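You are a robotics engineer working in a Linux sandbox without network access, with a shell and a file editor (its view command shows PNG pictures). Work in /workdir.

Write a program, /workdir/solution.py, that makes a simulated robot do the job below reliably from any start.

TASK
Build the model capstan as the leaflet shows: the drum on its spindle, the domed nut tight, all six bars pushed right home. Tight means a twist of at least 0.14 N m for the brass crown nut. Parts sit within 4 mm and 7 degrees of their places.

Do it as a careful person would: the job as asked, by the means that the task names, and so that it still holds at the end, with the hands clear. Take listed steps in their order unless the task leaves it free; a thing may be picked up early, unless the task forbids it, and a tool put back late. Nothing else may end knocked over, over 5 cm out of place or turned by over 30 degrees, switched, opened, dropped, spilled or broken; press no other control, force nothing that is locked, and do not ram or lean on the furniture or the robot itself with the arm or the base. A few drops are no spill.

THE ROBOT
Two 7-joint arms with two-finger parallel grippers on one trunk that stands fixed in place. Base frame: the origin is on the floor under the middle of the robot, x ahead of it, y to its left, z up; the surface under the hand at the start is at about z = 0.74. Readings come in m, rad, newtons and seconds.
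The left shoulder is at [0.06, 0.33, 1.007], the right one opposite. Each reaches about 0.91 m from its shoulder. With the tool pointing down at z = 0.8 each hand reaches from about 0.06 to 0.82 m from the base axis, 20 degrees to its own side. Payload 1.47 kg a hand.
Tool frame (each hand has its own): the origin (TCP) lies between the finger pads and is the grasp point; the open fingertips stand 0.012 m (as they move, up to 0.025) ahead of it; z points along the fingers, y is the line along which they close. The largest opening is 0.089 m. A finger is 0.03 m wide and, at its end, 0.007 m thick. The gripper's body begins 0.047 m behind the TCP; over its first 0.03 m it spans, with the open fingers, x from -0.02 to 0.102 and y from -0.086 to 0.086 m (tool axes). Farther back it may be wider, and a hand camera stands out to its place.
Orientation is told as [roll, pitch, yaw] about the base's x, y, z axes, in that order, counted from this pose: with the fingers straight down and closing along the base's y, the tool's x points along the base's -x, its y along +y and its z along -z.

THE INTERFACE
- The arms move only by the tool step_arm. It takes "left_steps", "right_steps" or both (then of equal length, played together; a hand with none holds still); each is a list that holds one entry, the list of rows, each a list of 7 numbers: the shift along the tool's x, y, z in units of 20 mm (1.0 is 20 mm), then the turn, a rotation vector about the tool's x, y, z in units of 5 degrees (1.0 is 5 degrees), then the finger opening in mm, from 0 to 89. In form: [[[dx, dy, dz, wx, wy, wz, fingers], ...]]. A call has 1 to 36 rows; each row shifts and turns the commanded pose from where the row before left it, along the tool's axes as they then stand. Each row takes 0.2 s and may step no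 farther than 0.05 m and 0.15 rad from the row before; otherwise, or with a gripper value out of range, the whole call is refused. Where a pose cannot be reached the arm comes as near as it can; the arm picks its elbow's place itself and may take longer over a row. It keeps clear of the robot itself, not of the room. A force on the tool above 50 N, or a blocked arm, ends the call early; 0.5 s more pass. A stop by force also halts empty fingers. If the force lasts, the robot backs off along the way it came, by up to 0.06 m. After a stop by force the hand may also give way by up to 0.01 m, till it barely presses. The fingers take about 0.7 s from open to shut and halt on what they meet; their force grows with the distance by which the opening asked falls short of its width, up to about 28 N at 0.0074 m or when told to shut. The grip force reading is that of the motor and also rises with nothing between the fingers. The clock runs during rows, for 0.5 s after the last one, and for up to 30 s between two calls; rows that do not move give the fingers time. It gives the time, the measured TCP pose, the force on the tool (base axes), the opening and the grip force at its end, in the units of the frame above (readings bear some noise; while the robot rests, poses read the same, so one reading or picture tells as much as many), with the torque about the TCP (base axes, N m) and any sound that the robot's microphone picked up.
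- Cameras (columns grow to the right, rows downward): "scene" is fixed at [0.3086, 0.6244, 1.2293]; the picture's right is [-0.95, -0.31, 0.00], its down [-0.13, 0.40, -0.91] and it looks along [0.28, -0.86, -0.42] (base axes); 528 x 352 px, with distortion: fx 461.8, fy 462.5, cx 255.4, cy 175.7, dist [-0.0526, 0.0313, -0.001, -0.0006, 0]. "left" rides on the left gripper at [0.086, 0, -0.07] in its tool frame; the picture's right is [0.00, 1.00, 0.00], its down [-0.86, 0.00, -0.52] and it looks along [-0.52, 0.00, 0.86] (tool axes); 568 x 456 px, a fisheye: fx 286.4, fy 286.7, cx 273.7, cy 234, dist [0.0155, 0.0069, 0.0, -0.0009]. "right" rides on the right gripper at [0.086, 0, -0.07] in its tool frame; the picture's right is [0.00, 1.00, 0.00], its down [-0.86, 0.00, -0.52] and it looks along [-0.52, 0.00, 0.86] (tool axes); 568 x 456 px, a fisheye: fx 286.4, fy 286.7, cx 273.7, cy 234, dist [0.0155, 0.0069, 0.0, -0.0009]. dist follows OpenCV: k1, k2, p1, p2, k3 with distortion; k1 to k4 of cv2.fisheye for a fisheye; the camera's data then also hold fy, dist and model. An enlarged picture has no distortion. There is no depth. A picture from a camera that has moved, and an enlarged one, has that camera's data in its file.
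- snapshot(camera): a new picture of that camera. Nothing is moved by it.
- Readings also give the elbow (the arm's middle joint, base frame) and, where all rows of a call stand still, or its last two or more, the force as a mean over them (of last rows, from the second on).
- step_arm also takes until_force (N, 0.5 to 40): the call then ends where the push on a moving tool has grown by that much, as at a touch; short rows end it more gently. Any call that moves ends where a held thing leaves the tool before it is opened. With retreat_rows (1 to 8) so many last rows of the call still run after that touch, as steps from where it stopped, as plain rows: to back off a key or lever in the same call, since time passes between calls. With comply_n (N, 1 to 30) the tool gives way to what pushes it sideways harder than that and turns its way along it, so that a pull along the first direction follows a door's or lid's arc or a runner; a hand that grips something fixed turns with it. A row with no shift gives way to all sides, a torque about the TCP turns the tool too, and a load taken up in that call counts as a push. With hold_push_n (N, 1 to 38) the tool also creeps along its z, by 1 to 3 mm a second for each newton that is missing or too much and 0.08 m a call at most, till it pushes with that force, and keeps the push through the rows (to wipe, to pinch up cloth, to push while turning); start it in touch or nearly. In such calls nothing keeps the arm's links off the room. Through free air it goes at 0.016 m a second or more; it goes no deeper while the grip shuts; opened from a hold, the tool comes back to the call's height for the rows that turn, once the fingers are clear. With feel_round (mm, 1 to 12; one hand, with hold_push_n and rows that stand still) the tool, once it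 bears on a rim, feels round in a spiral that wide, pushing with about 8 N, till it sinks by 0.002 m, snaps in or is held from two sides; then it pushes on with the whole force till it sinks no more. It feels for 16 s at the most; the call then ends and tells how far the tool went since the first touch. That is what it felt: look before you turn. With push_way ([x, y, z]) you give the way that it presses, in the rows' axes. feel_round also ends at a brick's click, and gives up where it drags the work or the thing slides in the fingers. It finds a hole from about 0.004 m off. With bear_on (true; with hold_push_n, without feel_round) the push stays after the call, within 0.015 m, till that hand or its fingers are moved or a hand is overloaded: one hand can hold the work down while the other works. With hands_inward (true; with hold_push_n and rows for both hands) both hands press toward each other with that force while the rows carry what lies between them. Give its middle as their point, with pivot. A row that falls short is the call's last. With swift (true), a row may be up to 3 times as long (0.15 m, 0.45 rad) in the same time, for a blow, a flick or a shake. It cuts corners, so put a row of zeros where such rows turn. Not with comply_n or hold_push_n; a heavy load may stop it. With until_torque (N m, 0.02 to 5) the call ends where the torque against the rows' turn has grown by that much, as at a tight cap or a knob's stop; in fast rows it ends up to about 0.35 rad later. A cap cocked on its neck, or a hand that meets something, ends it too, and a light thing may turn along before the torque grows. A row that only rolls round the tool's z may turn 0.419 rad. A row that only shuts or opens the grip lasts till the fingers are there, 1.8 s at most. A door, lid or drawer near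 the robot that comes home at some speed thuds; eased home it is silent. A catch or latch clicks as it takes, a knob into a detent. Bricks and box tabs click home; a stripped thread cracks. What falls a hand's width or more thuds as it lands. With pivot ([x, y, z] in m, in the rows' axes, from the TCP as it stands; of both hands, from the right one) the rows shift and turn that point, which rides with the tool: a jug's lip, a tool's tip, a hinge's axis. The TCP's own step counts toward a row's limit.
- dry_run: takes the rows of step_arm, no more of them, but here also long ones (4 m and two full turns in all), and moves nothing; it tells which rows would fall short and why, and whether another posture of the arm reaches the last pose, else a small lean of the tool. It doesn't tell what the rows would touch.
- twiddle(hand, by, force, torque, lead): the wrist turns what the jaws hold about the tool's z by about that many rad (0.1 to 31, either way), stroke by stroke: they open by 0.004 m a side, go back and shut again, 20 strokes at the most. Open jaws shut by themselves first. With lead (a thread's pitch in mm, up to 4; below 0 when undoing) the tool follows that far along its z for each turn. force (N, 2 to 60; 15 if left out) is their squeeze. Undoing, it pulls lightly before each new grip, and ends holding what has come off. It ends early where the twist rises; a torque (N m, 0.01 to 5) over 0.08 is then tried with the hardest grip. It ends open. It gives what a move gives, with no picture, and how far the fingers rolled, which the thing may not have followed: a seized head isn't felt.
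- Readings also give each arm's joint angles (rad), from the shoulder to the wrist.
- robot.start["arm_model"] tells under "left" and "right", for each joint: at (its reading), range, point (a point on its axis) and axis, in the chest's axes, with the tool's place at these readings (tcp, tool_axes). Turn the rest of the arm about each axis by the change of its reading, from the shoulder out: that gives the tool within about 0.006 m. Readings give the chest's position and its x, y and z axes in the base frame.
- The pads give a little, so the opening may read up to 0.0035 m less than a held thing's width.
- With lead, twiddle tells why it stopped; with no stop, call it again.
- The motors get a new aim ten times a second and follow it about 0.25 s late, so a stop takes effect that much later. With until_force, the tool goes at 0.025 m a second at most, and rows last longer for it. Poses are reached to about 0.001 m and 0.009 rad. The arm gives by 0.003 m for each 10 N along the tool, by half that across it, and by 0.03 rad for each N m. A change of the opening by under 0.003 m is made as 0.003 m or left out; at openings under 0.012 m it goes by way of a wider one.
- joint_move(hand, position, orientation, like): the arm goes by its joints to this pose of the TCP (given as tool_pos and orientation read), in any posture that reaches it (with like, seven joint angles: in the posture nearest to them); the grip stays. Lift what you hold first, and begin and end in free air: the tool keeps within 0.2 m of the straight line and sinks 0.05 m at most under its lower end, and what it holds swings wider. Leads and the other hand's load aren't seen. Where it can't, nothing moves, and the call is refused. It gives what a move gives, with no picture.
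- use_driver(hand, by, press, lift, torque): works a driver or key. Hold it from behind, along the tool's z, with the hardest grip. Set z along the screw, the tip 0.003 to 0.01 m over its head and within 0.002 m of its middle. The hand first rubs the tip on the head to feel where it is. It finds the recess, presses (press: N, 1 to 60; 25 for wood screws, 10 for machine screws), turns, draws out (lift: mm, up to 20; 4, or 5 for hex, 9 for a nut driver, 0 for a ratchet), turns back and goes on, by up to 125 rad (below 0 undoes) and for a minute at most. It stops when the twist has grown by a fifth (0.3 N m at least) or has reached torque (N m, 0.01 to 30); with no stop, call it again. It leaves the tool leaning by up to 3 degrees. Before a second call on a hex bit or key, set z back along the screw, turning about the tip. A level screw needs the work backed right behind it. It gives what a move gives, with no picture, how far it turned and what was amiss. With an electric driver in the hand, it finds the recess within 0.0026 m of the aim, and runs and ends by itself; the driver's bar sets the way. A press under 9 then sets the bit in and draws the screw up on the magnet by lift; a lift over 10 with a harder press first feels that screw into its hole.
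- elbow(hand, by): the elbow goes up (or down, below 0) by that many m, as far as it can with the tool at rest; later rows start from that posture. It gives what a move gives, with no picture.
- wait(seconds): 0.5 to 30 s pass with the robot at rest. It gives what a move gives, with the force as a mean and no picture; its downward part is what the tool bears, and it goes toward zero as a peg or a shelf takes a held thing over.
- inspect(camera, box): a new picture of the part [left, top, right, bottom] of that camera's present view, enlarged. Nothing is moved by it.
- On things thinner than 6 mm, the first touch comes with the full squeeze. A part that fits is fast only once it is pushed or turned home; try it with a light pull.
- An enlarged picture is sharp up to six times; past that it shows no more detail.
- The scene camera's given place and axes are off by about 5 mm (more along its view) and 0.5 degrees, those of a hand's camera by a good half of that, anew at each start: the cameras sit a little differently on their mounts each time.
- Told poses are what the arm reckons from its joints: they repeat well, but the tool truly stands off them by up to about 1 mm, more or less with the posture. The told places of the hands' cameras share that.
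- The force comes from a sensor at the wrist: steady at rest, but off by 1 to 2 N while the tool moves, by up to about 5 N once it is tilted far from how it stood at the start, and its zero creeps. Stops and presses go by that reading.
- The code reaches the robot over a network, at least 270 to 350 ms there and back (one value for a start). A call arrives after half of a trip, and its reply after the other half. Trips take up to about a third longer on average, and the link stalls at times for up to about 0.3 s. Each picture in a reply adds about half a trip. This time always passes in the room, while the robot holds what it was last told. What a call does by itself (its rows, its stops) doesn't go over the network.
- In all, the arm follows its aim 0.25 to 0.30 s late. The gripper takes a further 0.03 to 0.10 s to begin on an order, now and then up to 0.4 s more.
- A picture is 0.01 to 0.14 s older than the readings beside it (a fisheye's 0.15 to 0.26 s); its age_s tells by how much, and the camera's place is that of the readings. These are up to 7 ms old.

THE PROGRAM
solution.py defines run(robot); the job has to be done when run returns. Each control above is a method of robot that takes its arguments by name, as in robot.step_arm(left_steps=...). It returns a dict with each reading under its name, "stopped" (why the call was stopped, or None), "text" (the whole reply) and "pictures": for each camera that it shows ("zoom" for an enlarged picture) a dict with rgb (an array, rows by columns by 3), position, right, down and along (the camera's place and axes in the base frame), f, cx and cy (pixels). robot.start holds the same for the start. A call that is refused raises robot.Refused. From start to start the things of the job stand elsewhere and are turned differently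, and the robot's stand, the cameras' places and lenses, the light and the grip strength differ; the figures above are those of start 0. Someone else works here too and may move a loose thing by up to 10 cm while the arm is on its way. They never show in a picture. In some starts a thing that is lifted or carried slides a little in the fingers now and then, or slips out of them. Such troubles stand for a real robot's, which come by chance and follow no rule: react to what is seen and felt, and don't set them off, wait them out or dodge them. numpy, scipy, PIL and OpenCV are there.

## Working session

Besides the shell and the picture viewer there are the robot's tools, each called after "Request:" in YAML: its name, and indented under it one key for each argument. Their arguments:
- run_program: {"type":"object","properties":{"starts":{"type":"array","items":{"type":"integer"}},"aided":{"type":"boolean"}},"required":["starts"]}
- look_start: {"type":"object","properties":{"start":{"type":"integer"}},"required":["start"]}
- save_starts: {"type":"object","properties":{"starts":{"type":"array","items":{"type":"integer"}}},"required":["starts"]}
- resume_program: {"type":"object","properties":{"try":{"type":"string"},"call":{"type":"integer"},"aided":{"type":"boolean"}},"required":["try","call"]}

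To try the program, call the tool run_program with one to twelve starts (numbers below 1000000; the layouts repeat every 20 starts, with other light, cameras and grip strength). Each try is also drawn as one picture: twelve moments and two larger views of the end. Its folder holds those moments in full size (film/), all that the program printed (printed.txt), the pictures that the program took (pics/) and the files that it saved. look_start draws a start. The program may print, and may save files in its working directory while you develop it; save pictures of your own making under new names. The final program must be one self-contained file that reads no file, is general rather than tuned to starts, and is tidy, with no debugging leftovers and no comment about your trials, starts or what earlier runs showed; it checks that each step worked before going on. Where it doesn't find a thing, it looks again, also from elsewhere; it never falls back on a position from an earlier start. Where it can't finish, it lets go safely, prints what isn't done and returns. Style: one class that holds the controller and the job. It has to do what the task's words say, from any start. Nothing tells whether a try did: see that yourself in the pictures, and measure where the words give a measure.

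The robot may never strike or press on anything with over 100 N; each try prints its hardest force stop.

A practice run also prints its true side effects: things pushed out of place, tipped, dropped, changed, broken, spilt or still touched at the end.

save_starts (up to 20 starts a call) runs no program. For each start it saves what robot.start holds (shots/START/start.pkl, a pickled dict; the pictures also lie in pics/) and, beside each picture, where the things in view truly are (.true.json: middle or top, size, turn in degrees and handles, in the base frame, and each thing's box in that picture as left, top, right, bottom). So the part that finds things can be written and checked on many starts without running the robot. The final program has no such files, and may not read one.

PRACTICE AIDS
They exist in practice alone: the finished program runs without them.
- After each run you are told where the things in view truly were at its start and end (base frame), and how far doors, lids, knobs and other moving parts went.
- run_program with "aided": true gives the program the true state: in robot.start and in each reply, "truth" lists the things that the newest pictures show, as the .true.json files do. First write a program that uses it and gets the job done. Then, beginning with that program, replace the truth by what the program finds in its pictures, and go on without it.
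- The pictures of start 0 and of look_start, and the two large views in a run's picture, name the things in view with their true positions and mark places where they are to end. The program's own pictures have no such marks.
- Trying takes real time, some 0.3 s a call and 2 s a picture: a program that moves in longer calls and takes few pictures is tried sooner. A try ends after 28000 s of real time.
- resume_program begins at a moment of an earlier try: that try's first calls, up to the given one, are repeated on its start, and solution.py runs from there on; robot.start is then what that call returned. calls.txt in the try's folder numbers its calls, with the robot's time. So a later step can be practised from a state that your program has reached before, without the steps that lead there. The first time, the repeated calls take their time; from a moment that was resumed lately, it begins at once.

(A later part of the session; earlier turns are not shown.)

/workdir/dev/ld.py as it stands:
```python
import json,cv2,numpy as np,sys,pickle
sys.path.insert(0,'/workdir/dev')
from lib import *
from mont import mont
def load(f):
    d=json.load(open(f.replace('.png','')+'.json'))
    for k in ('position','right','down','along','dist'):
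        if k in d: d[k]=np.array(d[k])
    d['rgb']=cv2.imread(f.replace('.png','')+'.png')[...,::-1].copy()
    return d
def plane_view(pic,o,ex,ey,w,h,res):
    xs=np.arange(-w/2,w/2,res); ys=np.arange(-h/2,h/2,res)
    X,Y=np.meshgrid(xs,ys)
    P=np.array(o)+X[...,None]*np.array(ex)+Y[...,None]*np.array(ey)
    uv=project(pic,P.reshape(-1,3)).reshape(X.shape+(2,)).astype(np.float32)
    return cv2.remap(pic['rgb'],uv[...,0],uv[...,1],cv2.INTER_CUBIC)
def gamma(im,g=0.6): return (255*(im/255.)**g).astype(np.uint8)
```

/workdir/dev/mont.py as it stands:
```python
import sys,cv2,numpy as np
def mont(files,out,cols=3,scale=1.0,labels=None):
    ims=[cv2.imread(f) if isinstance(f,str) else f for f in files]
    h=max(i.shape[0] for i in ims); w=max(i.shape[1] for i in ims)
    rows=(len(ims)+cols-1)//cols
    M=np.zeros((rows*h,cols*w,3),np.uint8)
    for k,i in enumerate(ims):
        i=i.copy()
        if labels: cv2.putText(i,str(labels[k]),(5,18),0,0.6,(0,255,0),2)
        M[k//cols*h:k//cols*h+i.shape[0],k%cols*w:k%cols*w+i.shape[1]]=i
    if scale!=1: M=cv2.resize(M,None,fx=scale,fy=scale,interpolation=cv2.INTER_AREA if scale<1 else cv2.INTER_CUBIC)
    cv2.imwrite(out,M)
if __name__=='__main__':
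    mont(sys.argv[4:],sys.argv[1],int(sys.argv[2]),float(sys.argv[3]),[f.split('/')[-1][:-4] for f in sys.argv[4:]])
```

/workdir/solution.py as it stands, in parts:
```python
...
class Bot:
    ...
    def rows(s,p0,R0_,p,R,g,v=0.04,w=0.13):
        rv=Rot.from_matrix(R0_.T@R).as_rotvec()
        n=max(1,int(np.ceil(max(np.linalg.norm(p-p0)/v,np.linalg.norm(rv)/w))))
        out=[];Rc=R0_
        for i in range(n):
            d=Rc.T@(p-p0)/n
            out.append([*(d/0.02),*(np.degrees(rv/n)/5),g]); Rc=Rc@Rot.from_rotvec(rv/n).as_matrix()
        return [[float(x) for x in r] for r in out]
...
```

```bash
cd /workdir; cat > dev/aided.py <<'E'
import numpy as np, cv2, pickle
from scipy.spatial.transform import Rotation as Rot
DOWN=np.diag([-1.,1.,-1.]); UP=np.array([0,0,1.])
SH={'left':np.array([0.06,0.33,1.007]),'right':np.array([0.06,-0.33,1.007])}
def axes(yaw,pitch=0.,roll=0.): return Rot.from_euler('xyz',[roll,pitch,yaw]).as_matrix()@DOWN
def heading(a): return np.array([np.cos(a),np.sin(a),0.])
def at(p,z): return np.array([p[0],p[1],z])
def wrap(a,per=2*np.pi): return (a+per/2)%per-per/2
def project(pic,P):
    P=np.atleast_2d(P)-pic['position']
    x,y,z=P@pic['right'],P@pic['down'],P@pic['along']
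    d=pic['dist']
    r=np.hypot(x,y); t=np.arctan2(r,z); s=t*(1+d[0]*t**2+d[1]*t**4+d[2]*t**6+d[3]*t**8)/np.maximum(r,1e-12)
    return np.c_[pic['cx']+pic['f']*x*s,pic['cy']+pic['fy']*y*s]
class Job:
    def __init__(s,robot):
        s.r=robot; s.last=dict(robot.start); s.grip={'left':89,'right':89}; s.aim={}; s.log=[]; s.mount={}
        for h in SH:
            s.aim[h]=s.pose(h); p,R=s.aim[h]; c=robot.start['pictures'][h]
            s.mount[h]={**c,'position':R.T@(c['position']-p),**{k:R.T@c[k] for k in ('right','down','along')}}
        s.T=robot.start['truth']
    def note(s,r):
        s.last.update(r)
        if r.get('stopped') and 'as much as was asked' not in r['stopped']: print('   STOP',r['clock'],r['stopped'])
        for l in r['text'].split('\n'):
            if not l.startswith(('clock','left_','right_','chest','stopped')) and 'joints allow' not in l: print('   >',r.get('clock'),l)
        return r
    def pose(s,h):
        o=s.last[h+'_orientation']; return np.array(s.last[h+'_tool_pos']),axes(o[2],o[1],o[0])
    def follow(s,h,poses,**kw):
        for i in range(0,len(poses),36):
            p,R=s.aim[h]; rows=[]
            for q,Q in poses[i:i+36]:
                rows.append([*map(float,R.T@(q-p)/0.02),*map(float,np.degrees(Rot.from_matrix(R.T@Q).as_rotvec())/5),float(s.grip[h])]); p,R=q,Q
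            r=s.note(s.r.step_arm(**{h+'_steps':[rows]},**kw))
            if r['stopped'] or 'out of reach' in r['text']:
                s.aim[h]=s.pose(h); return r
            s.aim[h]=(p,R)
        return r
    def line(s,a,b,step=0.025,turn=0.09,ease=True):
        rv=Rot.from_matrix(a[1].T@b[1]).as_rotvec()
        n=max(1,int(np.ceil(max(np.linalg.norm(b[0]-a[0])/step,np.linalg.norm(rv)/turn))))
        t=np.arange(1,n+1)/n
        if ease: t=(1-np.cos(np.pi*t))/2
        return [(a[0]+k*(b[0]-a[0]),a[1]@Rot.from_rotvec(k*rv).as_matrix()) for k in t]
    def go(s,h,*way,R=None,grip=None,step=0.025,rest=1,ease=True,**kw):
        if grip is not None: s.grip[h]=grip
        a=s.aim[h]; poses=[]
        for w in way:
            b=w if isinstance(w,tuple) else (np.array(w,float),a[1] if R is None else R)
            poses+=s.line(a,b,step,ease=ease); a=b
        return s.follow(h,poses+[a]*rest,**kw)
    def touch(s,h,p,f=3,step=0.002):
        r=s.go(h,p,step=step,rest=0,ease=False,until_force=f); return bool(r['stopped'])
    def fingers(s,h,g):
        s.go(h,grip=g,rest=3); return s.last[h+'_width']
    def jm(s,h,p,R,like):
        s.note(s.r.joint_move(hand=h,position=[*map(float,p)],orientation=[*map(float,Rot.from_matrix(R@DOWN).as_euler('xyz'))],like=like)); s.aim[h]=s.pose(h)
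    def rec(s,tag,h,r,cam):
        pic=dict(r['pictures'][cam]); pic['rgb']=cv2.imencode('.png',pic['rgb'])[1]
        s.T=r['truth']; s.log.append(dict(tag=tag,hand=h,pic=pic,pose=s.pose(h),width=s.last[h+'_width'],truth=r['truth'],clock=s.last['clock']))
    def snap(s,tag,h): s.rec(tag,h,s.r.snapshot(camera=h),h)
    def zoom(s,tag,h,pts,m=0.0):
        p,R=s.pose(h); pts=np.array([q+m*np.array(d) for q in pts for d in [(1,0,0),(-1,0,0),(0,1,0),(0,-1,0),(0,0,0)]])
        uv=project(s.mount[h],(pts-p)@R); lo,hi=uv.min(0),uv.max(0); c=(lo+hi)/2; half=max(47,(hi-lo).max()/2+4)
        box=[int(max(0,c[0]-half)),int(max(0,c[1]-half)),int(min(568,c[0]+half)),int(min(456,c[1]+half))]
        s.rec(tag,h,s.r.inspect(camera=h,box=box),'zoom')
    def true(s,name,near=None):
        ts=[t for t in s.T if t['name']==name]
        if near is not None: ts.sort(key=lambda t:np.linalg.norm(np.array(t['centre'])-near))
        return (np.array(ts[0]['centre']),np.radians(ts[0]['yaw']),ts[0]['tilt']) if ts else None
    def inhand(s,tag,h,name):
        p,R=s.pose(h); c,y,t=s.true(name,p); print(tag,'in hand',np.round(R.T@(c-p)*1000,1),'tilt',t,'w',s.last[h+'_width'],s.last[h+'_grip_force']); return c,y
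    def build(s):
        L,H='left','right'; BASE,DRUM,NUT,BAR='planked capstan base','capstan drum','brass crown nut','capstan bar'
        s.jm(H,[0.55,-0.32,1.0],axes(np.pi/2),[0,0,0,1.8,0,1.3,1.5])
        s.jm(L,[0.48,0.06,1.0],axes(0.2),[0.6,0,0,1.9,0,1.2,-2.3])
        s.snap('surveyR',H); bars=[np.array(t['centre']) for t in s.T if t['name']==BAR]
        s.snap('surveyL',L); B,by,_=s.true(BASE); D=s.true(DRUM)[0]; N=s.true(NUT)[0]
        print('bars',len(bars))
        R=axes(0.2,-0.45)
        for k in range(3):
            s.go(L,at(D,0.875)-0.02*heading(0.2),R=R); s.snap('drumW',L); D2=s.true(DRUM)[0]
            if np.linalg.norm(D2-D)<0.004: break
            print('MOVED drum',D,D2); D=D2
        s.zoom('drum',L,[at(D,0.74),at(D,0.816)],0.036)
        s.go(L,at(D,0.806),step=0.012); s.fingers(L,0)
        s.go(L,at(D,0.937),step=0.015); s.go(L,at(B,0.937),step=0.015)
        s.snap('drumheldW',L); c,_=s.inhand('drum',L,DRUM); B2=s.true(BASE)[0]
        if np.linalg.norm(B2-B)>0.003: print('MOVED base',B,B2); B=B2
        s.zoom('drumheld',L,[c+0.038*UP,c-0.038*UP],0.034); s.zoom('disc',L,[at(B,0.769),at(B,0.856)],0.04)
        p=s.pose(L)[0]+at(B-c,0); s.go(L,p); s.touch(L,p-(c[2]-0.807+0.008)*UP,5,0.004); print('seated at',s.pose(L)[0][2]-p[2]+c[2])
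        d=B[:2]-SH[H][:2]; over=np.linalg.norm(d)-0.703
        if over>0: s.go(L,s.aim[L][0]-over*at(d/np.linalg.norm(d),0),step=0.004); print('dragged',over,s.last['left_force'])
        s.fingers(L,89); s.go(L,s.aim[L][0]+[-0.02,0,0.08]); s.snap('afterdrum',L); B=s.true(BASE)[0]; N=(s.true(NUT) or [N])[0]
        s.go(L,[0.36,0.27,1.0],R=axes(0.2))
        phi=np.arctan2(B[1]+0.33,B[0]-0.06)
        s.go(H,at(B-0.05*heading(phi),0.96),R=axes(phi+0.5))
        for k,a in enumerate((0.5,1.4,2.3)):
            s.go(H,at(B-0.015*heading(phi),0.905),R=axes(phi+a)); s.zoom('cal',H,[at(B,0.765),at(B,0.856)],0.04)
        R=axes(np.pi/2); s.go(H,at(B-0.04*heading(phi),0.92),R=R)
        for k in range(3):
            s.go(H,at(N,0.92),at(N,0.815),R=R,grip=50); s.snap('nutW',H); N2=s.true(NUT)[0]
            if np.linalg.norm(N2-N)<0.004: break
            print('MOVED nut',N,N2); N=N2
        s.zoom('nut',H,[at(N,0.74),at(N,0.757)],0.018)
        s.go(H,at(N,0.7675),step=0.01); s.fingers(H,0); s.zoom('nutgrip',H,[at(N,0.74),at(N,0.757)],0.018)
        s.go(H,at(N,0.892),step=0.015); s.go(H,at(B,0.892),step=0.015)
        s.snap('nutheldW',H); c,_=s.inhand('nut',H,NUT); B2=s.true(BASE)[0]
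        if np.linalg.norm(B2-B)>0.003: print('MOVED base',B,B2); B=B2
        s.zoom('nutheld',H,[c+0.009*UP,c-0.009*UP],0.018); s.zoom('nutdrum',H,[at(B,0.765),at(B,0.856)],0.04)
        p=s.pose(H)[0]+at(B-c,0); s.go(H,p); s.touch(H,p-(c[2]-0.855)*UP,3); print('nut seated at',s.pose(H)[0][2]-p[2]+c[2])
        for k in range(5):
            r=s.note(s.r.twiddle(hand=H,by=20,lead=1.0,torque=0.22)); print('tw',s.pose(H)[0],r['stopped'])
            if r['stopped']: break
        s.aim[H]=s.pose(H); s.grip[H]=45
        s.go(H,at(s.aim[H][0],0.91)); o=s.last['right_orientation'][2]; print('yaw',o,s.last['right_joint angles'])
        psi=phi+np.radians(80)
        s.go(H,at(B-0.066*heading(psi),0.90),R=axes(psi)); s.zoom('nutdone',H,[at(B,0.765),at(B,0.865)],0.04); print('nut',s.true(NUT),'base',s.true(BASE))
        dy=s.true(DRUM)[1]; bars.sort(key=lambda c:c[0])
        for i,C in enumerate(bars):
            R=axes(np.pi/2)
            for k in range(3):
                s.go(H,at(C,0.87),R=R,grip=50) if i==0 or k else None
                if i==0 or k: s.snap('barW',H); C2,y,_=s.true(BAR,C)
                else: C2=C
                y=np.pi/2+wrap(y-np.pi/2,np.pi); far=max(0,np.linalg.norm(C2[:2]-SH[H][:2])-0.70)
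                R=axes(y,0,0)
                if far>0: R=Rot.from_rotvec(heading(y)*-far/0.24).as_matrix()@R
                s.go(H,at(C2,0.87),at(C2,0.82),R=R,grip=50); s.zoom('bar',H,[C2+0.06*heading(y),C2-0.06*heading(y)],0.01); C,y,_=s.true(BAR,C2)
                if np.linalg.norm(C2-C)<0.004: break
                print('MOVED bar',C2,C)
            y=np.pi/2+wrap(y-np.pi/2,np.pi); R=axes(y)
            if far>0: R=Rot.from_rotvec(heading(y)*-far/0.24).as_matrix()@R
            s.go(H,C-0.05*R[:,2],R=R,grip=26); s.go(H,C-0.015*R[:,2],step=0.008); s.fingers(H,0)
            a=phi+np.radians(51)+wrap(dy-phi-np.radians(51),np.pi/3) if i==0 else phi+np.radians(80)+wrap(dy-phi-np.radians(80),np.pi/3)
            u=heading(a); R=axes(a)
            s.go(H,at(C,0.885),(at(B-0.085*u,0.885),R),step=0.018)
            s.snap('barheldW',H); c,y=s.inhand('bar%d'%i,H,BAR); B2=s.true(BASE)[0]
            if np.linalg.norm(B2-B)>0.004: print('MOVED base',B,B2)
            B=B2; dy=s.true(DRUM)[1]
            s.zoom('barheld',H,[c+0.058*u,c-0.058*u],0.008); s.zoom('socket',H,[at(B,0.80),at(B,0.863)],0.034)
            off=R.T@(s.pose(H)[0]-c); a+=wrap(dy-a,np.pi/3); u=heading(a); R=axes(a)
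            pos=lambda r,a: at(B-r*heading(a),0.8327)+axes(a)@off
            s.go(H,pos(0.092,a)+0.03*UP,pos(0.092,a),R=R,step=0.012)
            if i<2: s.zoom('mouth',H,[at(B-0.035*u,0.833)],0.02)
            s.touch(H,pos(0.062,a),3.5); r_=(B-s.pose(H)[0]+R@off)@u; print('  home at',round(r_*1000,1),s.last['right_force'])
            if r_>0.069: print('NOT IN'); return
            end=phi+np.radians(20) if i<5 else phi+np.radians(50)+wrap(by-phi-np.radians(50),np.pi/3)
            n=int(abs(a-end)/0.05)+2; ang=list(a+(end-0.04-a)*(1-np.cos(np.pi*np.arange(1,n+1)/n))/2)+[end-0.02,end]
            s.follow(H,[(pos(0.067,t),axes(t)) for t in ang]); print('  turned',s.last['right_force'],s.last['right_ft_torque'])
            s.touch(H,pos(0.062,end),3.5,0.001); print('  home at',round((B-s.pose(H)[0]+axes(end)@off)@heading(end)*1000,1))
            s.fingers(H,26); s.go(H,at(s.aim[H][0],0.90)); s.zoom('released',H,[at(B,0.765),at(B,0.865)],0.04)
            B=s.true(BASE)[0]; dy=s.true(DRUM)[1]; y=np.pi/2
        s.go(H,at(B-0.03*heading(phi),1.0),R=axes(phi+0.6),grip=89); s.snap('final',H); s.zoom('finalZ',H,[at(B,0.83)],0.135)
        B,by,_=s.true(BASE); D,dy,_=s.true(DRUM); print('base',B,np.degrees(by),'drum',D,np.degrees(dy),'nut',s.true(NUT))
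        for t in s.T:
            if t['name']==BAR:
                d=np.array(t['centre'])-D; print('   bar r',round(np.hypot(*d[:2])*1000,1),'ang',round(np.degrees(wrap(np.arctan2(d[1],d[0])-dy,np.pi/3)),1),'yaw',round(np.degrees(wrap(np.radians(t['yaw'])-dy,np.pi/3))),'z',t['centre'][2],'tilt',t['tilt'])
def run(robot):
    j=Job(robot)
    try: j.build()
    finally: pickle.dump(j.log,open('log.pkl','wb'))
E
cp dev/aided.py solution.py
```

```text
(no output)
```

Request:
run_program:
  starts: [19]
  aided: true

```text
start 19: the program ran to its end; ended at 154 s after 77 calls; force stops 0; side effects: cs bar1 is still touched; picture: runs/010_start19/film.png
truly, at the start (base frame, m): planked capstan base middle [0.74, -0.016, 0.798], turned 106.0 degrees; capstan drum middle [0.573, 0.15, 0.778], turned -87.0 degrees; capstan bar middle [0.574, -0.287, 0.757], turned -69.0 degrees; capstan bar middle [0.614, -0.273, 0.757], turned -74.0 degrees; capstan bar middle [0.654, -0.259, 0.757], turned -70.0 degrees; capstan bar middle [0.693, -0.245, 0.757], turned -68.0 degrees; capstan bar middle [0.733, -0.232, 0.757], turned -73.0 degrees; capstan bar middle [0.772, -0.218, 0.757], turned -71.0 degrees; brass crown nut middle [0.449, 0.03, 0.748], turned -154.0 degrees; safety goggles middle [0.25, -0.65, 0.987], turned -180.0 degrees
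truly, at the end (base frame, m): planked capstan base middle [0.738, -0.02, 0.798], turned 106.0 degrees; capstan drum middle [0.613, -0.097, 0.778], turned -2.0 degrees; capstan bar middle [0.641, -0.071, 0.745], turned -72.0 degrees; capstan bar middle [0.745, -0.126, 0.866], turned -64.0 degrees; capstan bar middle [0.654, -0.259, 0.757], turned -70.0 degrees; capstan bar middle [0.693, -0.245, 0.757], turned -68.0 degrees; capstan bar middle [0.733, -0.232, 0.757], turned -73.0 degrees; capstan bar middle [0.772, -0.218, 0.757], turned -71.0 degrees; brass crown nut middle [0.705, -0.019, 0.777], turned 169.0 degrees; bar rest middle [0.673, -0.252, 0.746], turned -71.0 degrees; capstan leaflet middle [0.986, -0.033, 0.873], turned -90.0 degrees; towing winch middle [0.541, 0.385, 0.753], turned -96.0 degrees; orange funnel middle [0.608, 0.31, 0.761], turned -90.0 degrees; ballast bar middle [0.603, 0.385, 0.748], turned -93.0 degrees; ballast bar middle [0.653, 0.385, 0.748], turned -87.0 degrees; brass thumb nut middle [0.673, 0.31, 0.748], turned 90.0 degrees
bars 6
drum in hand [12.8  0.5 26.5] tilt 0 w 0.0578 25.1
seated at 0.8818
dragged 0.045996662208851236 [-0.1, 0.4, -0.7]
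   > 46.1 right hand out of reach, approached as far as the arm can: row 1 (row 1: the arm is stretched; short by 0.017 m and 0.0 rad)
   > 48.1 right hand out of reach, approached as far as the arm can: row 3 (row 3: the arm is stretched; short by 0.005 m and 0.052 rad)
   > 50.7 right hand out of reach, approached as far as the arm can: row 6 (row 6: the arm is stretched; short by 0.003 m and 0.052 rad)
   > 69.8 right hand out of reach, approached as far as the arm can: row 16 (row 16: the arm is stretched; short by 0.013 m and 0.0 rad)
nut in hand [ 0.1  0.8 18.9] tilt 0 w 0.0258 24.5
   > 72.5 right hand out of reach, approached as far as the arm can: row 1 (row 1: the arm is stretched; short by 0.021 m and 0.0 rad)
   > 75.6 right hand out of reach, approached as far as the arm can: row 11 (row 11: the arm is stretched; short by 0.003 m and 0.0 rad)
nut seated at 0.8657
   STOP 93.5 the grip shut on nothing
   > 93.5 heard: thud
   > 93.5 fingers rolled: 0.698
   > 93.5 strokes: 1
tw [ 0.7057 -0.0195  0.8816] the grip shut on nothing
   > 95.0 right hand out of reach, approached as far as the arm can: row 2 (row 2: the arm is stretched; short by 0.013 m and 0.0 rad)
yaw -2.272 [0.408, 1.204, 0.213, 0.368, -0.201, 1.557, -0.384]
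   > 97.1 right hand out of reach, approached as far as the arm can: row 6 (row 6: the arm is stretched; short by 0.003 m and 0.052 rad)
nut (array([ 0.705, -0.019,  0.777]), np.float64(2.949606435870417), 0) base (array([ 0.738, -0.02 ,  0.798]), np.float64(1.8500490071139892), 0)
bar0 in hand [ 1.3  0.2 15. ] tilt 0 w 0.0099 25.3
  home at 61.9 [-0.2, -0.1, -0.3]
  turned [-0.2, 0.2, -0.4] [-0.02, -0.01, 0.01]
  home at 61.8
   > 148.3 right hand out of reach, approached as far as the arm can: row 17 (row 17: the arm is stretched; short by 0.004 m and 0.0 rad)
bar1 in hand [ 0.7 -0.7 12.6] tilt 1 w 0.0099 25.1
   > 150.9 right hand out of reach, approached as far as the arm can: row 1 (row 1: the arm is stretched; short by 0.006 m and 0.0 rad)
   > 153.4 right hand out of reach, approached as far as the arm can: row 5 (row 5: the arm is stretched; short by 0.003 m and 0.0 rad)
  home at 96.5 [0.0, 0.1, -0.3]
NOT IN
```

```bash
cd /workdir; cut -c1-200 runs/010_start19/printed.txt | head -40
```

```text
bars 6
drum in hand [12.8  0.5 26.5] tilt 0 w 0.0578 25.1
seated at 0.8818
dragged 0.045996662208851236 [-0.1, 0.4, -0.7]
   > 46.1 right hand out of reach, approached as far as the arm can: row 1 (row 1: the arm is stretched; short by 0.017 m and 0.0 rad)
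   > 48.1 right hand out of reach, approached as far as the arm can: row 3 (row 3: the arm is stretched; short by 0.005 m and 0.052 rad)
   > 50.7 right hand out of reach, approached as far as the arm can: row 6 (row 6: the arm is stretched; short by 0.003 m and 0.052 rad)
   > 69.8 right hand out of reach, approached as far as the arm can: row 16 (row 16: the arm is stretched; short by 0.013 m and 0.0 rad)
nut in hand [ 0.1  0.8 18.9] tilt 0 w 0.0258 24.5
   > 72.5 right hand out of reach, approached as far as the arm can: row 1 (row 1: the arm is stretched; short by 0.021 m and 0.0 rad)
   > 75.6 right hand out of reach, approached as far as the arm can: row 11 (row 11: the arm is stretched; short by 0.003 m and 0.0 rad)
nut seated at 0.8657
   STOP 93.5 the grip shut on nothing
   > 93.5 heard: thud
   > 93.5 fingers rolled: 0.698
   > 93.5 strokes: 1
tw [ 0.7057 -0.0195  0.8816] the grip shut on nothing
   > 95.0 right hand out of reach, approached as far as the arm can: row 2 (row 2: the arm is stretched; short by 0.013 m and 0.0 rad)
yaw -2.272 [0.408, 1.204, 0.213, 0.368, -0.201, 1.557, -0.384]
   > 97.1 right hand out of reach, approached as far as the arm can: row 6 (row 6: the arm is stretched; short by 0.003 m and 0.052 rad)
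nut (array([ 0.705, -0.019,  0.777]), np.float64(2.949606435870417), 0) base (array([ 0.738, -0.02 ,  0.798]), np.float64(1.8500490071139892), 0)
bar0 in hand [ 1.3  0.2 15. ] tilt 0 w 0.0099 25.3
  home at 61.9 [-0.2, -0.1, -0.3]
  turned [-0.2, 0.2, -0.4] [-0.02, -0.01, 0.01]
  home at 61.8
   > 148.3 right hand out of reach, approached as far as the arm can: row 17 (row 17: the arm is stretched; short by 0.004 m and 0.0 rad)
bar1 in hand [ 0.7 -0.7 12.6] tilt 1 w 0.0099 25.1
   > 150.9 right hand out of reach, approached as far as the arm can: row 1 (row 1: the arm is stretched; short by 0.006 m and 0.0 rad)
   > 153.4 right hand out of reach, approached as far as the arm can: row 5 (row 5: the arm is stretched; short by 0.003 m and 0.0 rad)
  home at 96.5 [0.0, 0.1, -0.3]
NOT IN
```

```bash
cd /workdir; python3 - <<'E'
s=open('dev/aided.py').read()
s=s.replace("""        d=B[:2]-SH[H][:2]; over""","""        for k in range(3):
            if s.pose(L)[0][2]-p[2]+c[2]<0.811: break
            print('before feel',s.pose(L)[0],s.last['left_force'])
            r=s.follow(L,[s.aim[L]]*5,hold_push_n=6,feel_round=3,push_way=[*map(float,R.T@-UP)]); s.aim[L]=s.pose(L); print('felt',s.pose(L)[0],s.last['left_force'],r['stopped'])
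            s.touch(L,at(s.aim[L][0],p[2]-(c[2]-0.807+0.008)),5,0.004); print('seated at',s.pose(L)[0][2]-p[2]+c[2],s.last['left_force'])
        else: return
        d=B[:2]-SH[H][:2]; over""")
s=s.replace("""        for k in range(5):
            r=s.note(s.r.twiddle""","""        if s.pose(H)[0][2]-p[2]+c[2]>0.862:
            r=s.follow(H,[s.aim[H]]*5,hold_push_n=6,feel_round=3); s.aim[H]=s.pose(H); print('felt',s.pose(H)[0],s.last['right_force'],r['stopped'],s.pose(H)[0][2]-p[2]+c[2])
        for k in range(5):
            r=s.note(s.r.twiddle""")
s=s.replace("print('NOT IN'); return","print('NOT IN'); s.zoom('notin',H,[at(B-0.035*u,0.833)],0.02); return")
open('dev/aided.py','w').write(s)
E
cp dev/aided.py solution.py
```

```text
(no output)
```

Request:
run_program:
  starts: [19,5,16]
  aided: true

```text
start 19: the program ran to its end; ended at 465 s after 153 calls; force stops 0; side effects: none; picture: runs/011_start19/film.png
truly, at the start (base frame, m): planked capstan base middle [0.74, -0.016, 0.798], turned 106.0 degrees; capstan drum middle [0.573, 0.15, 0.778], turned -87.0 degrees; capstan bar middle [0.574, -0.287, 0.757], turned -69.0 degrees; capstan bar middle [0.614, -0.273, 0.757], turned -74.0 degrees; capstan bar middle [0.654, -0.259, 0.757], turned -70.0 degrees; capstan bar middle [0.693, -0.245, 0.757], turned -68.0 degrees; capstan bar middle [0.733, -0.232, 0.757], turned -73.0 degrees; capstan bar middle [0.772, -0.218, 0.757], turned -71.0 degrees; brass crown nut middle [0.449, 0.03, 0.748], turned -154.0 degrees; safety goggles middle [0.25, -0.65, 0.987], turned -180.0 degrees
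truly, at the end (base frame, m): planked capstan base middle [0.702, -0.031, 0.798], turned 105.0 degrees; capstan drum middle [0.701, -0.032, 0.807], turned -74.0 degrees; capstan bar middle [0.721, -0.095, 0.83], turned -73.0 degrees; capstan bar middle [0.766, -0.047, 0.83], turned -13.0 degrees; capstan bar middle [0.746, 0.018, 0.83], turned 49.0 degrees; capstan bar middle [0.682, 0.032, 0.83], turned 108.0 degrees; capstan bar middle [0.637, -0.016, 0.83], turned 166.0 degrees; capstan bar middle [0.655, -0.08, 0.83], turned -134.0 degrees; brass crown nut middle [0.702, -0.031, 0.854], turned -156.0 degrees; bar rest middle [0.673, -0.252, 0.746], turned -71.0 degrees; towing winch middle [0.541, 0.385, 0.753], turned -96.0 degrees; orange funnel middle [0.608, 0.31, 0.761], turned -90.0 degrees; capstan leaflet middle [0.986, -0.033, 0.873], turned -90.0 degrees; ballast bar middle [0.603, 0.385, 0.748], turned -93.0 degrees; brass thumb nut middle [0.673, 0.31, 0.748], turned 90.0 degrees; ballast bar middle [0.653, 0.385, 0.748], turned -87.0 degrees
bars 6
drum in hand [16.4 -0.  31.3] tilt 2 w 0.0578 25.1
seated at 0.8066
dragged 0.045996662208851236 [3.7, 2.4, 0.4]
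MOVED nut [0.449 0.03  0.748] [ 0.475 -0.056  0.748]
nut in hand [ 0.4  0.1 20.1] tilt 0 w 0.0258 24.9
nut seated at 0.8597
   > 147.2 fingers rolled: 16.406
   > 147.2 strokes: 6
tw [ 0.7006 -0.0326  0.8785] None
   > 208.0 fingers rolled: 15.882
   > 208.0 strokes: 6
tw [ 0.701  -0.032   0.8778] None
   STOP 252.3 the twist at the wrist rose to the torque asked for
   > 252.3 fingers rolled: 5.498
   > 252.3 strokes: 5
tw [ 0.7009 -0.0319  0.877 ] the twist at the wrist rose to the torque asked for
yaw -2.976 [0.428, 1.037, 0.052, 0.632, -0.073, 1.459, 0.295]
nut (array([ 0.701, -0.032,  0.854]), np.float64(-2.722713633111154), 0) base (array([ 0.701, -0.032,  0.798]), np.float64(1.8325957145940461), 0)
bar0 in hand [-0.   0.2 15.5] tilt 1 w 0.0099 24.6
  home at 66.1 [0.2, -1.0, -0.2]
  turned [-0.2, -0.1, -0.1] [0.02, -0.01, 0.01]
  home at 66.1
bar1 in hand [ 1.   1.  14.7] tilt 1 w 0.0099 24.8
  home at 65.9 [0.2, -1.1, -0.7]
  turned [-0.1, 0.0, -1.1] [-0.02, 0.01, 0.01]
  home at 65.7
bar2 in hand [ 1.3  0.6 14.6] tilt 1 w 0.0099 25.5
  home at 66.0 [0.3, -1.1, -1.1]
  turned [-0.1, -0.4, -2.0] [-0.04, 0.02, 0.0]
  home at 65.4
bar3 in hand [ 0.6 -0.2 14.9] tilt 1 w 0.0099 25.1
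  home at 65.8 [0.4, -1.1, -1.4]
  turned [-0.1, 0.0, -1.1] [-0.02, -0.03, 0.0]
  home at 65.1
bar4 in hand [-0.1  0.8 14.4] tilt 1 w 0.0099 24.8
  home at 65.5 [0.0, -1.1, -0.5]
  turned [-0.2, -0.1, -1.2] [0.02, -0.01, 0.01]
  home at 64.5
bar5 in hand [ 1.1  0.8 14.8] tilt 1 w 0.0099 24.7
  home at 65.9 [0.3, -1.3, -0.9]
  turned [-0.1, 0.4, -2.6] [-0.07, 0.03, 0.01]
  home at 65.0
base [ 0.702 -0.031  0.798] 105.00000000000001 drum [ 0.701 -0.032  0.807] -74.0 nut (array([ 0.702, -0.031,  0.854]), np.float64(-2.722713633111154), 0)
   bar r 66.1 ang 1.6 yaw 1 z 0.83 tilt 3
   bar r 66.7 ang 1.0 yaw 1 z 0.83 tilt 3
   bar r 67.3 ang 2.0 yaw 3 z 0.83 tilt 3
   bar r 66.8 ang 0.5 yaw 2 z 0.83 tilt 3
   bar r 66.0 ang -0.0 yaw 0 z 0.83 tilt 3
   bar r 66.5 ang 0.2 yaw 0 z 0.83 tilt 3

start 5: the program ran to its end; ended at 337 s after 96 calls; force stops 0; side effects: cs bar2 is still touched; picture: runs/011_start5/film.png
truly, at the start (base frame, m): planked capstan base middle [0.456, 0.025, 0.798], turned 92.0 degrees; capstan drum middle [0.444, 0.178, 0.778], turned -67.0 degrees; capstan bar middle [0.388, -0.189, 0.757], turned -87.0 degrees; capstan bar middle [0.43, -0.188, 0.757], turned -92.0 degrees; capstan bar middle [0.472, -0.187, 0.757], turned -88.0 degrees; capstan bar middle [0.514, -0.186, 0.757], turned -86.0 degrees; capstan bar middle [0.556, -0.185, 0.757], turned -91.0 degrees; capstan bar middle [0.598, -0.184, 0.757], turned -89.0 degrees; brass crown nut middle [0.295, -0.192, 0.748], turned 12.0 degrees; orange funnel middle [0.458, 0.31, 0.761], turned -90.0 degrees; brass thumb nut middle [0.523, 0.31, 0.748], turned 90.0 degrees; bar rest middle [0.493, -0.186, 0.746], turned -89.0 degrees; capstan leaflet middle [0.786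, 0.058, 0.873], turned -91.0 degrees; brass thumb nut middle [0.585, 0.31, 0.748], turned 90.0 degrees; ballast bar middle [0.453, 0.385, 0.748], turned -93.0 degrees; ballast bar middle [0.503, 0.385, 0.748], turned -87.0 degrees
truly, at the end (base frame, m): planked capstan base middle [0.455, 0.024, 0.798], turned 92.0 degrees; capstan drum middle [0.455, 0.025, 0.807], turned -178.0 degrees; capstan bar middle [0.389, 0.022, 0.83], turned -178.0 degrees; capstan bar middle [0.424, -0.034, 0.83], turned -118.0 degrees; capstan bar middle [0.5, -0.046, 0.835], turned -58.0 degrees; capstan bar middle [0.514, -0.186, 0.757], turned -86.0 degrees; capstan bar middle [0.556, -0.185, 0.757], turned -91.0 degrees; capstan bar middle [0.598, -0.184, 0.757], turned -89.0 degrees; brass crown nut middle [0.455, 0.024, 0.854], turned 13.0 degrees; bar rest middle [0.493, -0.186, 0.746], turned -89.0 degrees; orange funnel middle [0.458, 0.31, 0.761], turned -90.0 degrees; towing winch middle [0.391, 0.385, 0.753], turned -96.0 degrees; ballast bar middle [0.453, 0.385, 0.748], turned -93.0 degrees; capstan leaflet middle [0.786, 0.058, 0.873], turned -91.0 degrees; brass thumb nut middle [0.523, 0.31, 0.748], turned 90.0 degrees; ballast bar middle [0.503, 0.385, 0.748], turned -87.0 degrees
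bars 6
drum in hand [12.5  0.9 24.6] tilt 0 w 0.0576 27.9
seated at 0.8071
nut in hand [ 1.2 -0.1 21.4] tilt 0 w 0.0257 28.2
nut seated at 0.8644000000000001
   STOP 82.7 stopped in row 5 (right hand): it sank and bears again, or is held from two sides; the commanded pose is now the measured one
   > 82.7 the right tool went since the first touch: [-0.0033, -0.0014, -0.0041]
felt [0.4546 0.0251 0.8815] [0.1, -0.3, 0.7] stopped in row 5 (right hand): it sank and bears again, or is held from two sides; the commanded pose is now the measured one 0.8601
   > 142.4 fingers rolled: 16.057
   > 142.4 strokes: 6
tw [0.4544 0.0243 0.8793] None
   > 202.6 fingers rolled: 15.708
   > 202.6 strokes: 6
tw [0.4543 0.0245 0.8759] None
   STOP 246.2 the twist at the wrist rose to the torque asked for
   > 246.2 fingers rolled: 5.655
   > 246.2 strokes: 5
tw [0.4546 0.0245 0.8753] the twist at the wrist rose to the torque asked for
yaw 2.353 [0.602, 0.258, 0.145, 1.885, -0.054, 1.005, 1.56]
nut (array([0.455, 0.024, 0.854]), np.float64(0.22689280275926285), 0) base (array([0.455, 0.024, 0.798]), np.float64(1.6057029118347832), 0)
bar0 in hand [ 0.4 -0.1 13.5] tilt 0 w 0.0101 28.3
  home at 65.9 [0.5, -0.7, -0.2]
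  turned [-0.2, -0.2, -0.1] [0.04, 0.02, 0.02]
  home at 66.1
bar1 in hand [ 0.6 -0.7 16.5] tilt 1 w 0.0101 27.9
  home at 65.3 [0.9, -0.8, -1.0]
  turned [0.9, 0.5, -2.7] [-0.08, 0.05, -0.03]
  home at 65.6
bar2 in hand [ 0.4 -0.1 18.6] tilt 0 w 0.0101 27.7
  home at 83.2 [0.2, -1.0, -0.1]
NOT IN

start 16: the program ran to its end; ended at 456 s after 151 calls; force stops 0; side effects: none; picture: runs/011_start16/film.png
truly, at the start (base frame, m): planked capstan base middle [0.636, -0.114, 0.798], turned -12.0 degrees; capstan drum middle [0.563, 0.105, 0.778], turned -126.0 degrees; capstan bar middle [0.354, -0.315, 0.757], turned -88.0 degrees; capstan bar middle [0.396, -0.315, 0.757], turned -93.0 degrees; capstan bar middle [0.438, -0.315, 0.757], turned -89.0 degrees; capstan bar middle [0.48, -0.315, 0.757], turned -87.0 degrees; capstan bar middle [0.522, -0.315, 0.757], turned -92.0 degrees; capstan bar middle [0.564, -0.314, 0.757], turned -90.0 degrees; brass crown nut middle [0.414, 0.048, 0.748], turned -123.0 degrees; bar rest middle [0.459, -0.315, 0.746], turned -90.0 degrees; safety goggles middle [0.15, -0.75, 0.987], turned -180.0 degrees; orange funnel middle [0.508, 0.21, 0.761], turned -90.0 degrees; brass thumb nut middle [0.573, 0.21, 0.748], turned 90.0 degrees; brass thumb nut middle [0.635, 0.21, 0.748], turned 90.0 degrees; towing winch middle [0.441, 0.285, 0.753], turned -96.0 degrees; ballast bar middle [0.503, 0.285, 0.748], turned -93.0 degrees
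truly, at the end (base frame, m): planked capstan base middle [0.636, -0.114, 0.798], turned -12.0 degrees; capstan drum middle [0.636, -0.114, 0.807], turned -72.0 degrees; capstan bar middle [0.659, -0.177, 0.83], turned -70.0 degrees; capstan bar middle [0.702, -0.126, 0.83], turned -9.0 degrees; capstan bar middle [0.679, -0.063, 0.83], turned 51.0 degrees; capstan bar middle [0.614, -0.052, 0.83], turned 111.0 degrees; capstan bar middle [0.571, -0.101, 0.83], turned 169.0 degrees; capstan bar middle [0.592, -0.164, 0.83], turned -132.0 degrees; brass crown nut middle [0.636, -0.114, 0.854], turned -120.0 degrees; towing winch middle [0.441, 0.285, 0.753], turned -96.0 degrees; orange funnel middle [0.508, 0.21, 0.761], turned -90.0 degrees; ballast bar middle [0.503, 0.285, 0.748], turned -93.0 degrees; capstan leaflet middle [0.875, -0.152, 0.873], turned -93.0 degrees; ballast bar middle [0.553, 0.285, 0.748], turned -87.0 degrees; brass thumb nut middle [0.573, 0.21, 0.748], turned 90.0 degrees; blue rudder servo middle [0.608, 0.285, 0.754], turned -80.0 degrees
bars 6
drum in hand [13.5 -0.9 24.5] tilt 0 w 0.0578 28.3
seated at 0.8069000000000001
nut in hand [-1.3  0.  18.6] tilt 0 w 0.0255 27.7
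nut seated at 0.8627
   STOP 84.6 stopped in row 5 (right hand): it sank and bears again, or is held from two sides; the commanded pose is now the measured one
   > 84.6 the right tool went since the first touch: [-0.0005, 0.0001, -0.0029]
felt [ 0.6363 -0.1156  0.8785] [-0.9, 0.5, 1.5] stopped in row 5 (right hand): it sank and bears again, or is held from two sides; the commanded pose is now the measured one 0.8599
   > 145.2 fingers rolled: 16.406
   > 145.2 strokes: 6
tw [ 0.6358 -0.1144  0.8751] None
   > 206.2 fingers rolled: 16.057
   > 206.2 strokes: 6
tw [ 0.6363 -0.1151  0.8727] None
   STOP 241.4 the twist at the wrist rose to the torque asked for
   > 241.4 fingers rolled: 5.044
   > 241.4 strokes: 4
tw [ 0.6365 -0.1154  0.8725] the twist at the wrist rose to the torque asked for
yaw 2.402 [0.382, 0.539, -0.04, 1.47, 0.037, 1.131, 1.073]
nut (array([ 0.636, -0.115,  0.854]), np.float64(-2.0943951023931953), 0) base (array([ 0.636, -0.115,  0.798]), np.float64(-0.20943951023931956), 0)
bar0 in hand [-0.1  0.4 15.2] tilt 0 w 0.0099 27.7
  home at 65.1 [-0.2, 0.1, -0.1]
  turned [0.3, 0.2, 0.3] [-0.04, 0.04, -0.02]
  home at 65.2
bar1 in hand [-0.6  0.3 15.3] tilt 1 w 0.0099 28.1
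  home at 65.6 [0.0, -0.5, -0.2]
  turned [-0.2, 0.7, 0.0] [-0.12, -0.02, -0.01]
  home at 65.6
bar2 in hand [-1.  -0.1 14.4] tilt 0 w 0.0099 27.3
  home at 64.9 [0.5, -0.4, -0.3]
  turned [-0.2, 0.8, 0.7] [-0.07, -0.03, 0.01]
  home at 64.9
bar3 in hand [-0.6  0.  14.3] tilt 1 w 0.0099 28.0
  home at 65.6 [0.6, -0.3, -0.3]
  turned [0.1, 0.5, -0.4] [-0.13, 0.02, -0.01]
  home at 65.5
bar4 in hand [-0.1  0.3 13.8] tilt 1 w 0.0099 28.6
  home at 65.0 [0.4, -0.5, -0.2]
  turned [0.0, 0.4, -0.1] [-0.07, 0.03, 0.01]
  home at 64.9
bar5 in hand [ 1.8  0.4 15.4] tilt 1 w 0.0099 27.6
  home at 65.6 [0.4, -0.4, -0.8]
  turned [0.1, 0.4, -0.3] [-0.07, 0.02, -0.01]
  home at 65.6
base [ 0.636 -0.114  0.798] -12.000000000000002 drum [ 0.636 -0.114  0.807] -72.0 nut (array([ 0.636, -0.114,  0.854]), np.float64(-2.0943951023931953), 0)
   bar r 67.1 ang 2.1 yaw 2 z 0.83 tilt 3
   bar r 67.1 ang 1.7 yaw 3 z 0.83 tilt 3
   bar r 66.7 ang 1.9 yaw 3 z 0.83 tilt 3
   bar r 65.8 ang 1.5 yaw 3 z 0.83 tilt 3
   bar r 66.3 ang 0.7 yaw 1 z 0.83 tilt 3
   bar r 66.6 ang 0.7 yaw 0 z 0.83 tilt 3
```

```bash
cd /workdir; ls runs
```

```text
002_start1
003_start0
004_start0
005_start0
006_start0
007_start0
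008_start0
009_start19
010_start19
011_start16
011_start19
011_start5
```

```bash
cd /workdir; cat > dev/track.py <<'E'
import pickle,sys,numpy as np
def wrap(a,per): return (a+per/2)%per-per/2
log=pickle.load(open(sys.argv[1]+'/log.pkl','rb'))
tags=sys.argv[2:] or ['released','barheldW','final']
for e in log:
    if e['tag'] not in tags: continue
    D=[t for t in e['truth'] if t['name']=='capstan drum']
    if not D: continue
    D=D[0]; o=''
    for t in e['truth']:
        if t['name']=='capstan bar' and t['centre'][2]>0.8:
            d=np.array(t['centre'])-D['centre']; a=np.degrees(np.arctan2(d[1],d[0]))
            o+=f" | {round((a-D['yaw'])/60)%6}: r{np.hypot(*d[:2])*1000:.1f} a{wrap(a-D['yaw'],60):.1f} y{wrap(t['yaw']-D['yaw'],60):.0f} z{t['centre'][2]*1000:.0f}"
    print(e['tag'][:8],e['clock'],D['yaw'],D['tilt'],round(np.degrees(np.arctan2(-e['pose'][1][1,0],-e['pose'][1][0,0])),1),o)
E
python3 dev/track.py runs/011_start16;  python3 dev/track.py runs/011_start5 barheldW barheld socket notin | tail -4
python3 - <<'E'
import sys; sys.path.insert(0,'/workdir/dev')
from ld import *
log=pickle.load(open('/workdir/runs/011_start5/log.pkl','rb'))
print([e['tag'] for e in log])
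sel=[e for e in log if e['tag'] in('drum','drumheld','disc','cal','nut','nutheld','nutdrum')][:9]+log[-3:]
mont([cv2.imdecode(e['pic']['rgb'],1)[...,::-1] for e in sel],'/workdir/dev/a.png',4,0.75,[e['tag'] for e in sel])
E
```

```text
barheldW 263.7 -126.0 0 53.8  | 0: r84.4 a-0.3 y0 z870
released 280.0 -139.0 0 40.5  | 0: r66.6 a0.3 y-1 z830
barheldW 295.6 -139.0 0 100.9  | 0: r66.6 a0.3 y-1 z830 | 1: r85.5 a-0.2 y0 z870
released 315.4 162.0 0 40.8  | 0: r66.4 a-0.4 y0 z830 | 1: r65.9 a-1.3 y-1 z830
barheldW 330.9 162.0 0 101.8  | 0: r66.4 a-0.4 y0 z830 | 1: r65.9 a-1.3 y-1 z830 | 2: r83.7 a-0.3 y0 z870
released 350.6 100.0 0 40.4  | 0: r66.5 a2.2 y3 z830 | 1: r66.4 a1.6 y1 z830 | 2: r65.9 a0.7 y0 z830
barheldW 366.7 100.0 0 100.4  | 0: r66.5 a2.2 y3 z830 | 1: r66.4 a1.6 y1 z830 | 2: r65.9 a0.7 y0 z830 | 3: r84.3 a0.2 y0 z870
released 385.4 40.0 0 40.2  | 0: r66.5 a2.6 y3 z830 | 1: r67.1 a0.3 y1 z830 | 2: r66.1 a-0.4 y1 z830 | 3: r66.1 a-0.5 y0 z830
barheldW 400.0 40.0 0 100.4  | 0: r66.5 a2.6 y3 z830 | 1: r67.1 a0.3 y1 z830 | 2: r66.1 a-0.4 y1 z830 | 3: r66.1 a-0.5 y0 z830 | 4: r84.2 a-0.4 y0 z871
released 419.1 -19.0 0 40.4  | 0: r67.1 a1.6 y2 z830 | 1: r66.5 a1.6 y3 z830 | 2: r66.5 a1.2 y3 z830 | 3: r66.4 a0.6 y1 z830 | 4: r65.9 a-0.3 y-1 z830
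barheldW 433.5 -19.0 0 100.8  | 0: r67.1 a1.6 y2 z830 | 1: r66.5 a1.6 y3 z830 | 2: r66.5 a1.2 y3 z830 | 3: r66.4 a0.6 y1 z830 | 4: r65.9 a-0.3 y-1 z830 | 5: r87.5 a-0.5 y0 z870
released 452.0 -72.0 0 47.9  | 0: r67.1 a2.1 y2 z830 | 1: r67.1 a1.7 y3 z830 | 2: r66.7 a1.9 y3 z830 | 3: r65.8 a1.5 y3 z830 | 4: r66.3 a0.7 y1 z830 | 5: r66.6 a0.7 y0 z830
final 454.7 -72.0 0 55.3  | 0: r67.1 a2.1 y2 z830 | 1: r67.1 a1.7 y3 z830 | 2: r66.7 a1.9 y3 z830 | 3: r65.8 a1.5 y3 z830 | 4: r66.3 a0.7 y1 z830 | 5: r66.6 a0.7 y0 z830
barheldW 330.8 -178.0 0 122.0  | 0: r66.0 a-0.3 y0 z830 | 1: r65.8 a-0.1 y0 z830 | 2: r84.9 a0.0 y0 z868
barheld 330.8 -178.0 0 122.0  | 0: r66.0 a-0.3 y0 z830 | 1: r65.8 a-0.1 y0 z830 | 2: r84.9 a0.0 y0 z868
socket 330.8 -178.0 0 122.0  | 0: r66.0 a-0.3 y0 z830 | 1: r65.8 a-0.1 y0 z830 | 2: r84.9 a0.0 y0 z868
notin 336.6 -178.0 0 122.0  | 0: r66.1 a0.6 y0 z830 | 1: r66.6 a0.3 y0 z830 | 2: r84.1 a0.4 y0 z835
['surveyR', 'surveyL', 'drumW', 'drum', 'drumheldW', 'drumheld', 'disc', 'afterdrum', 'cal', 'cal', 'cal', 'nutW', 'nut', 'nutgrip', 'nutheldW', 'nutheld', 'nutdrum', 'nutdone', 'barW', 'bar', 'barheldW', 'barheld', 'socket', 'mouth', 'released', 'bar', 'barheldW', 'barheld', 'socket', 'mouth', 'released', 'bar', 'barheldW', 'barheld', 'socket', 'notin']
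```

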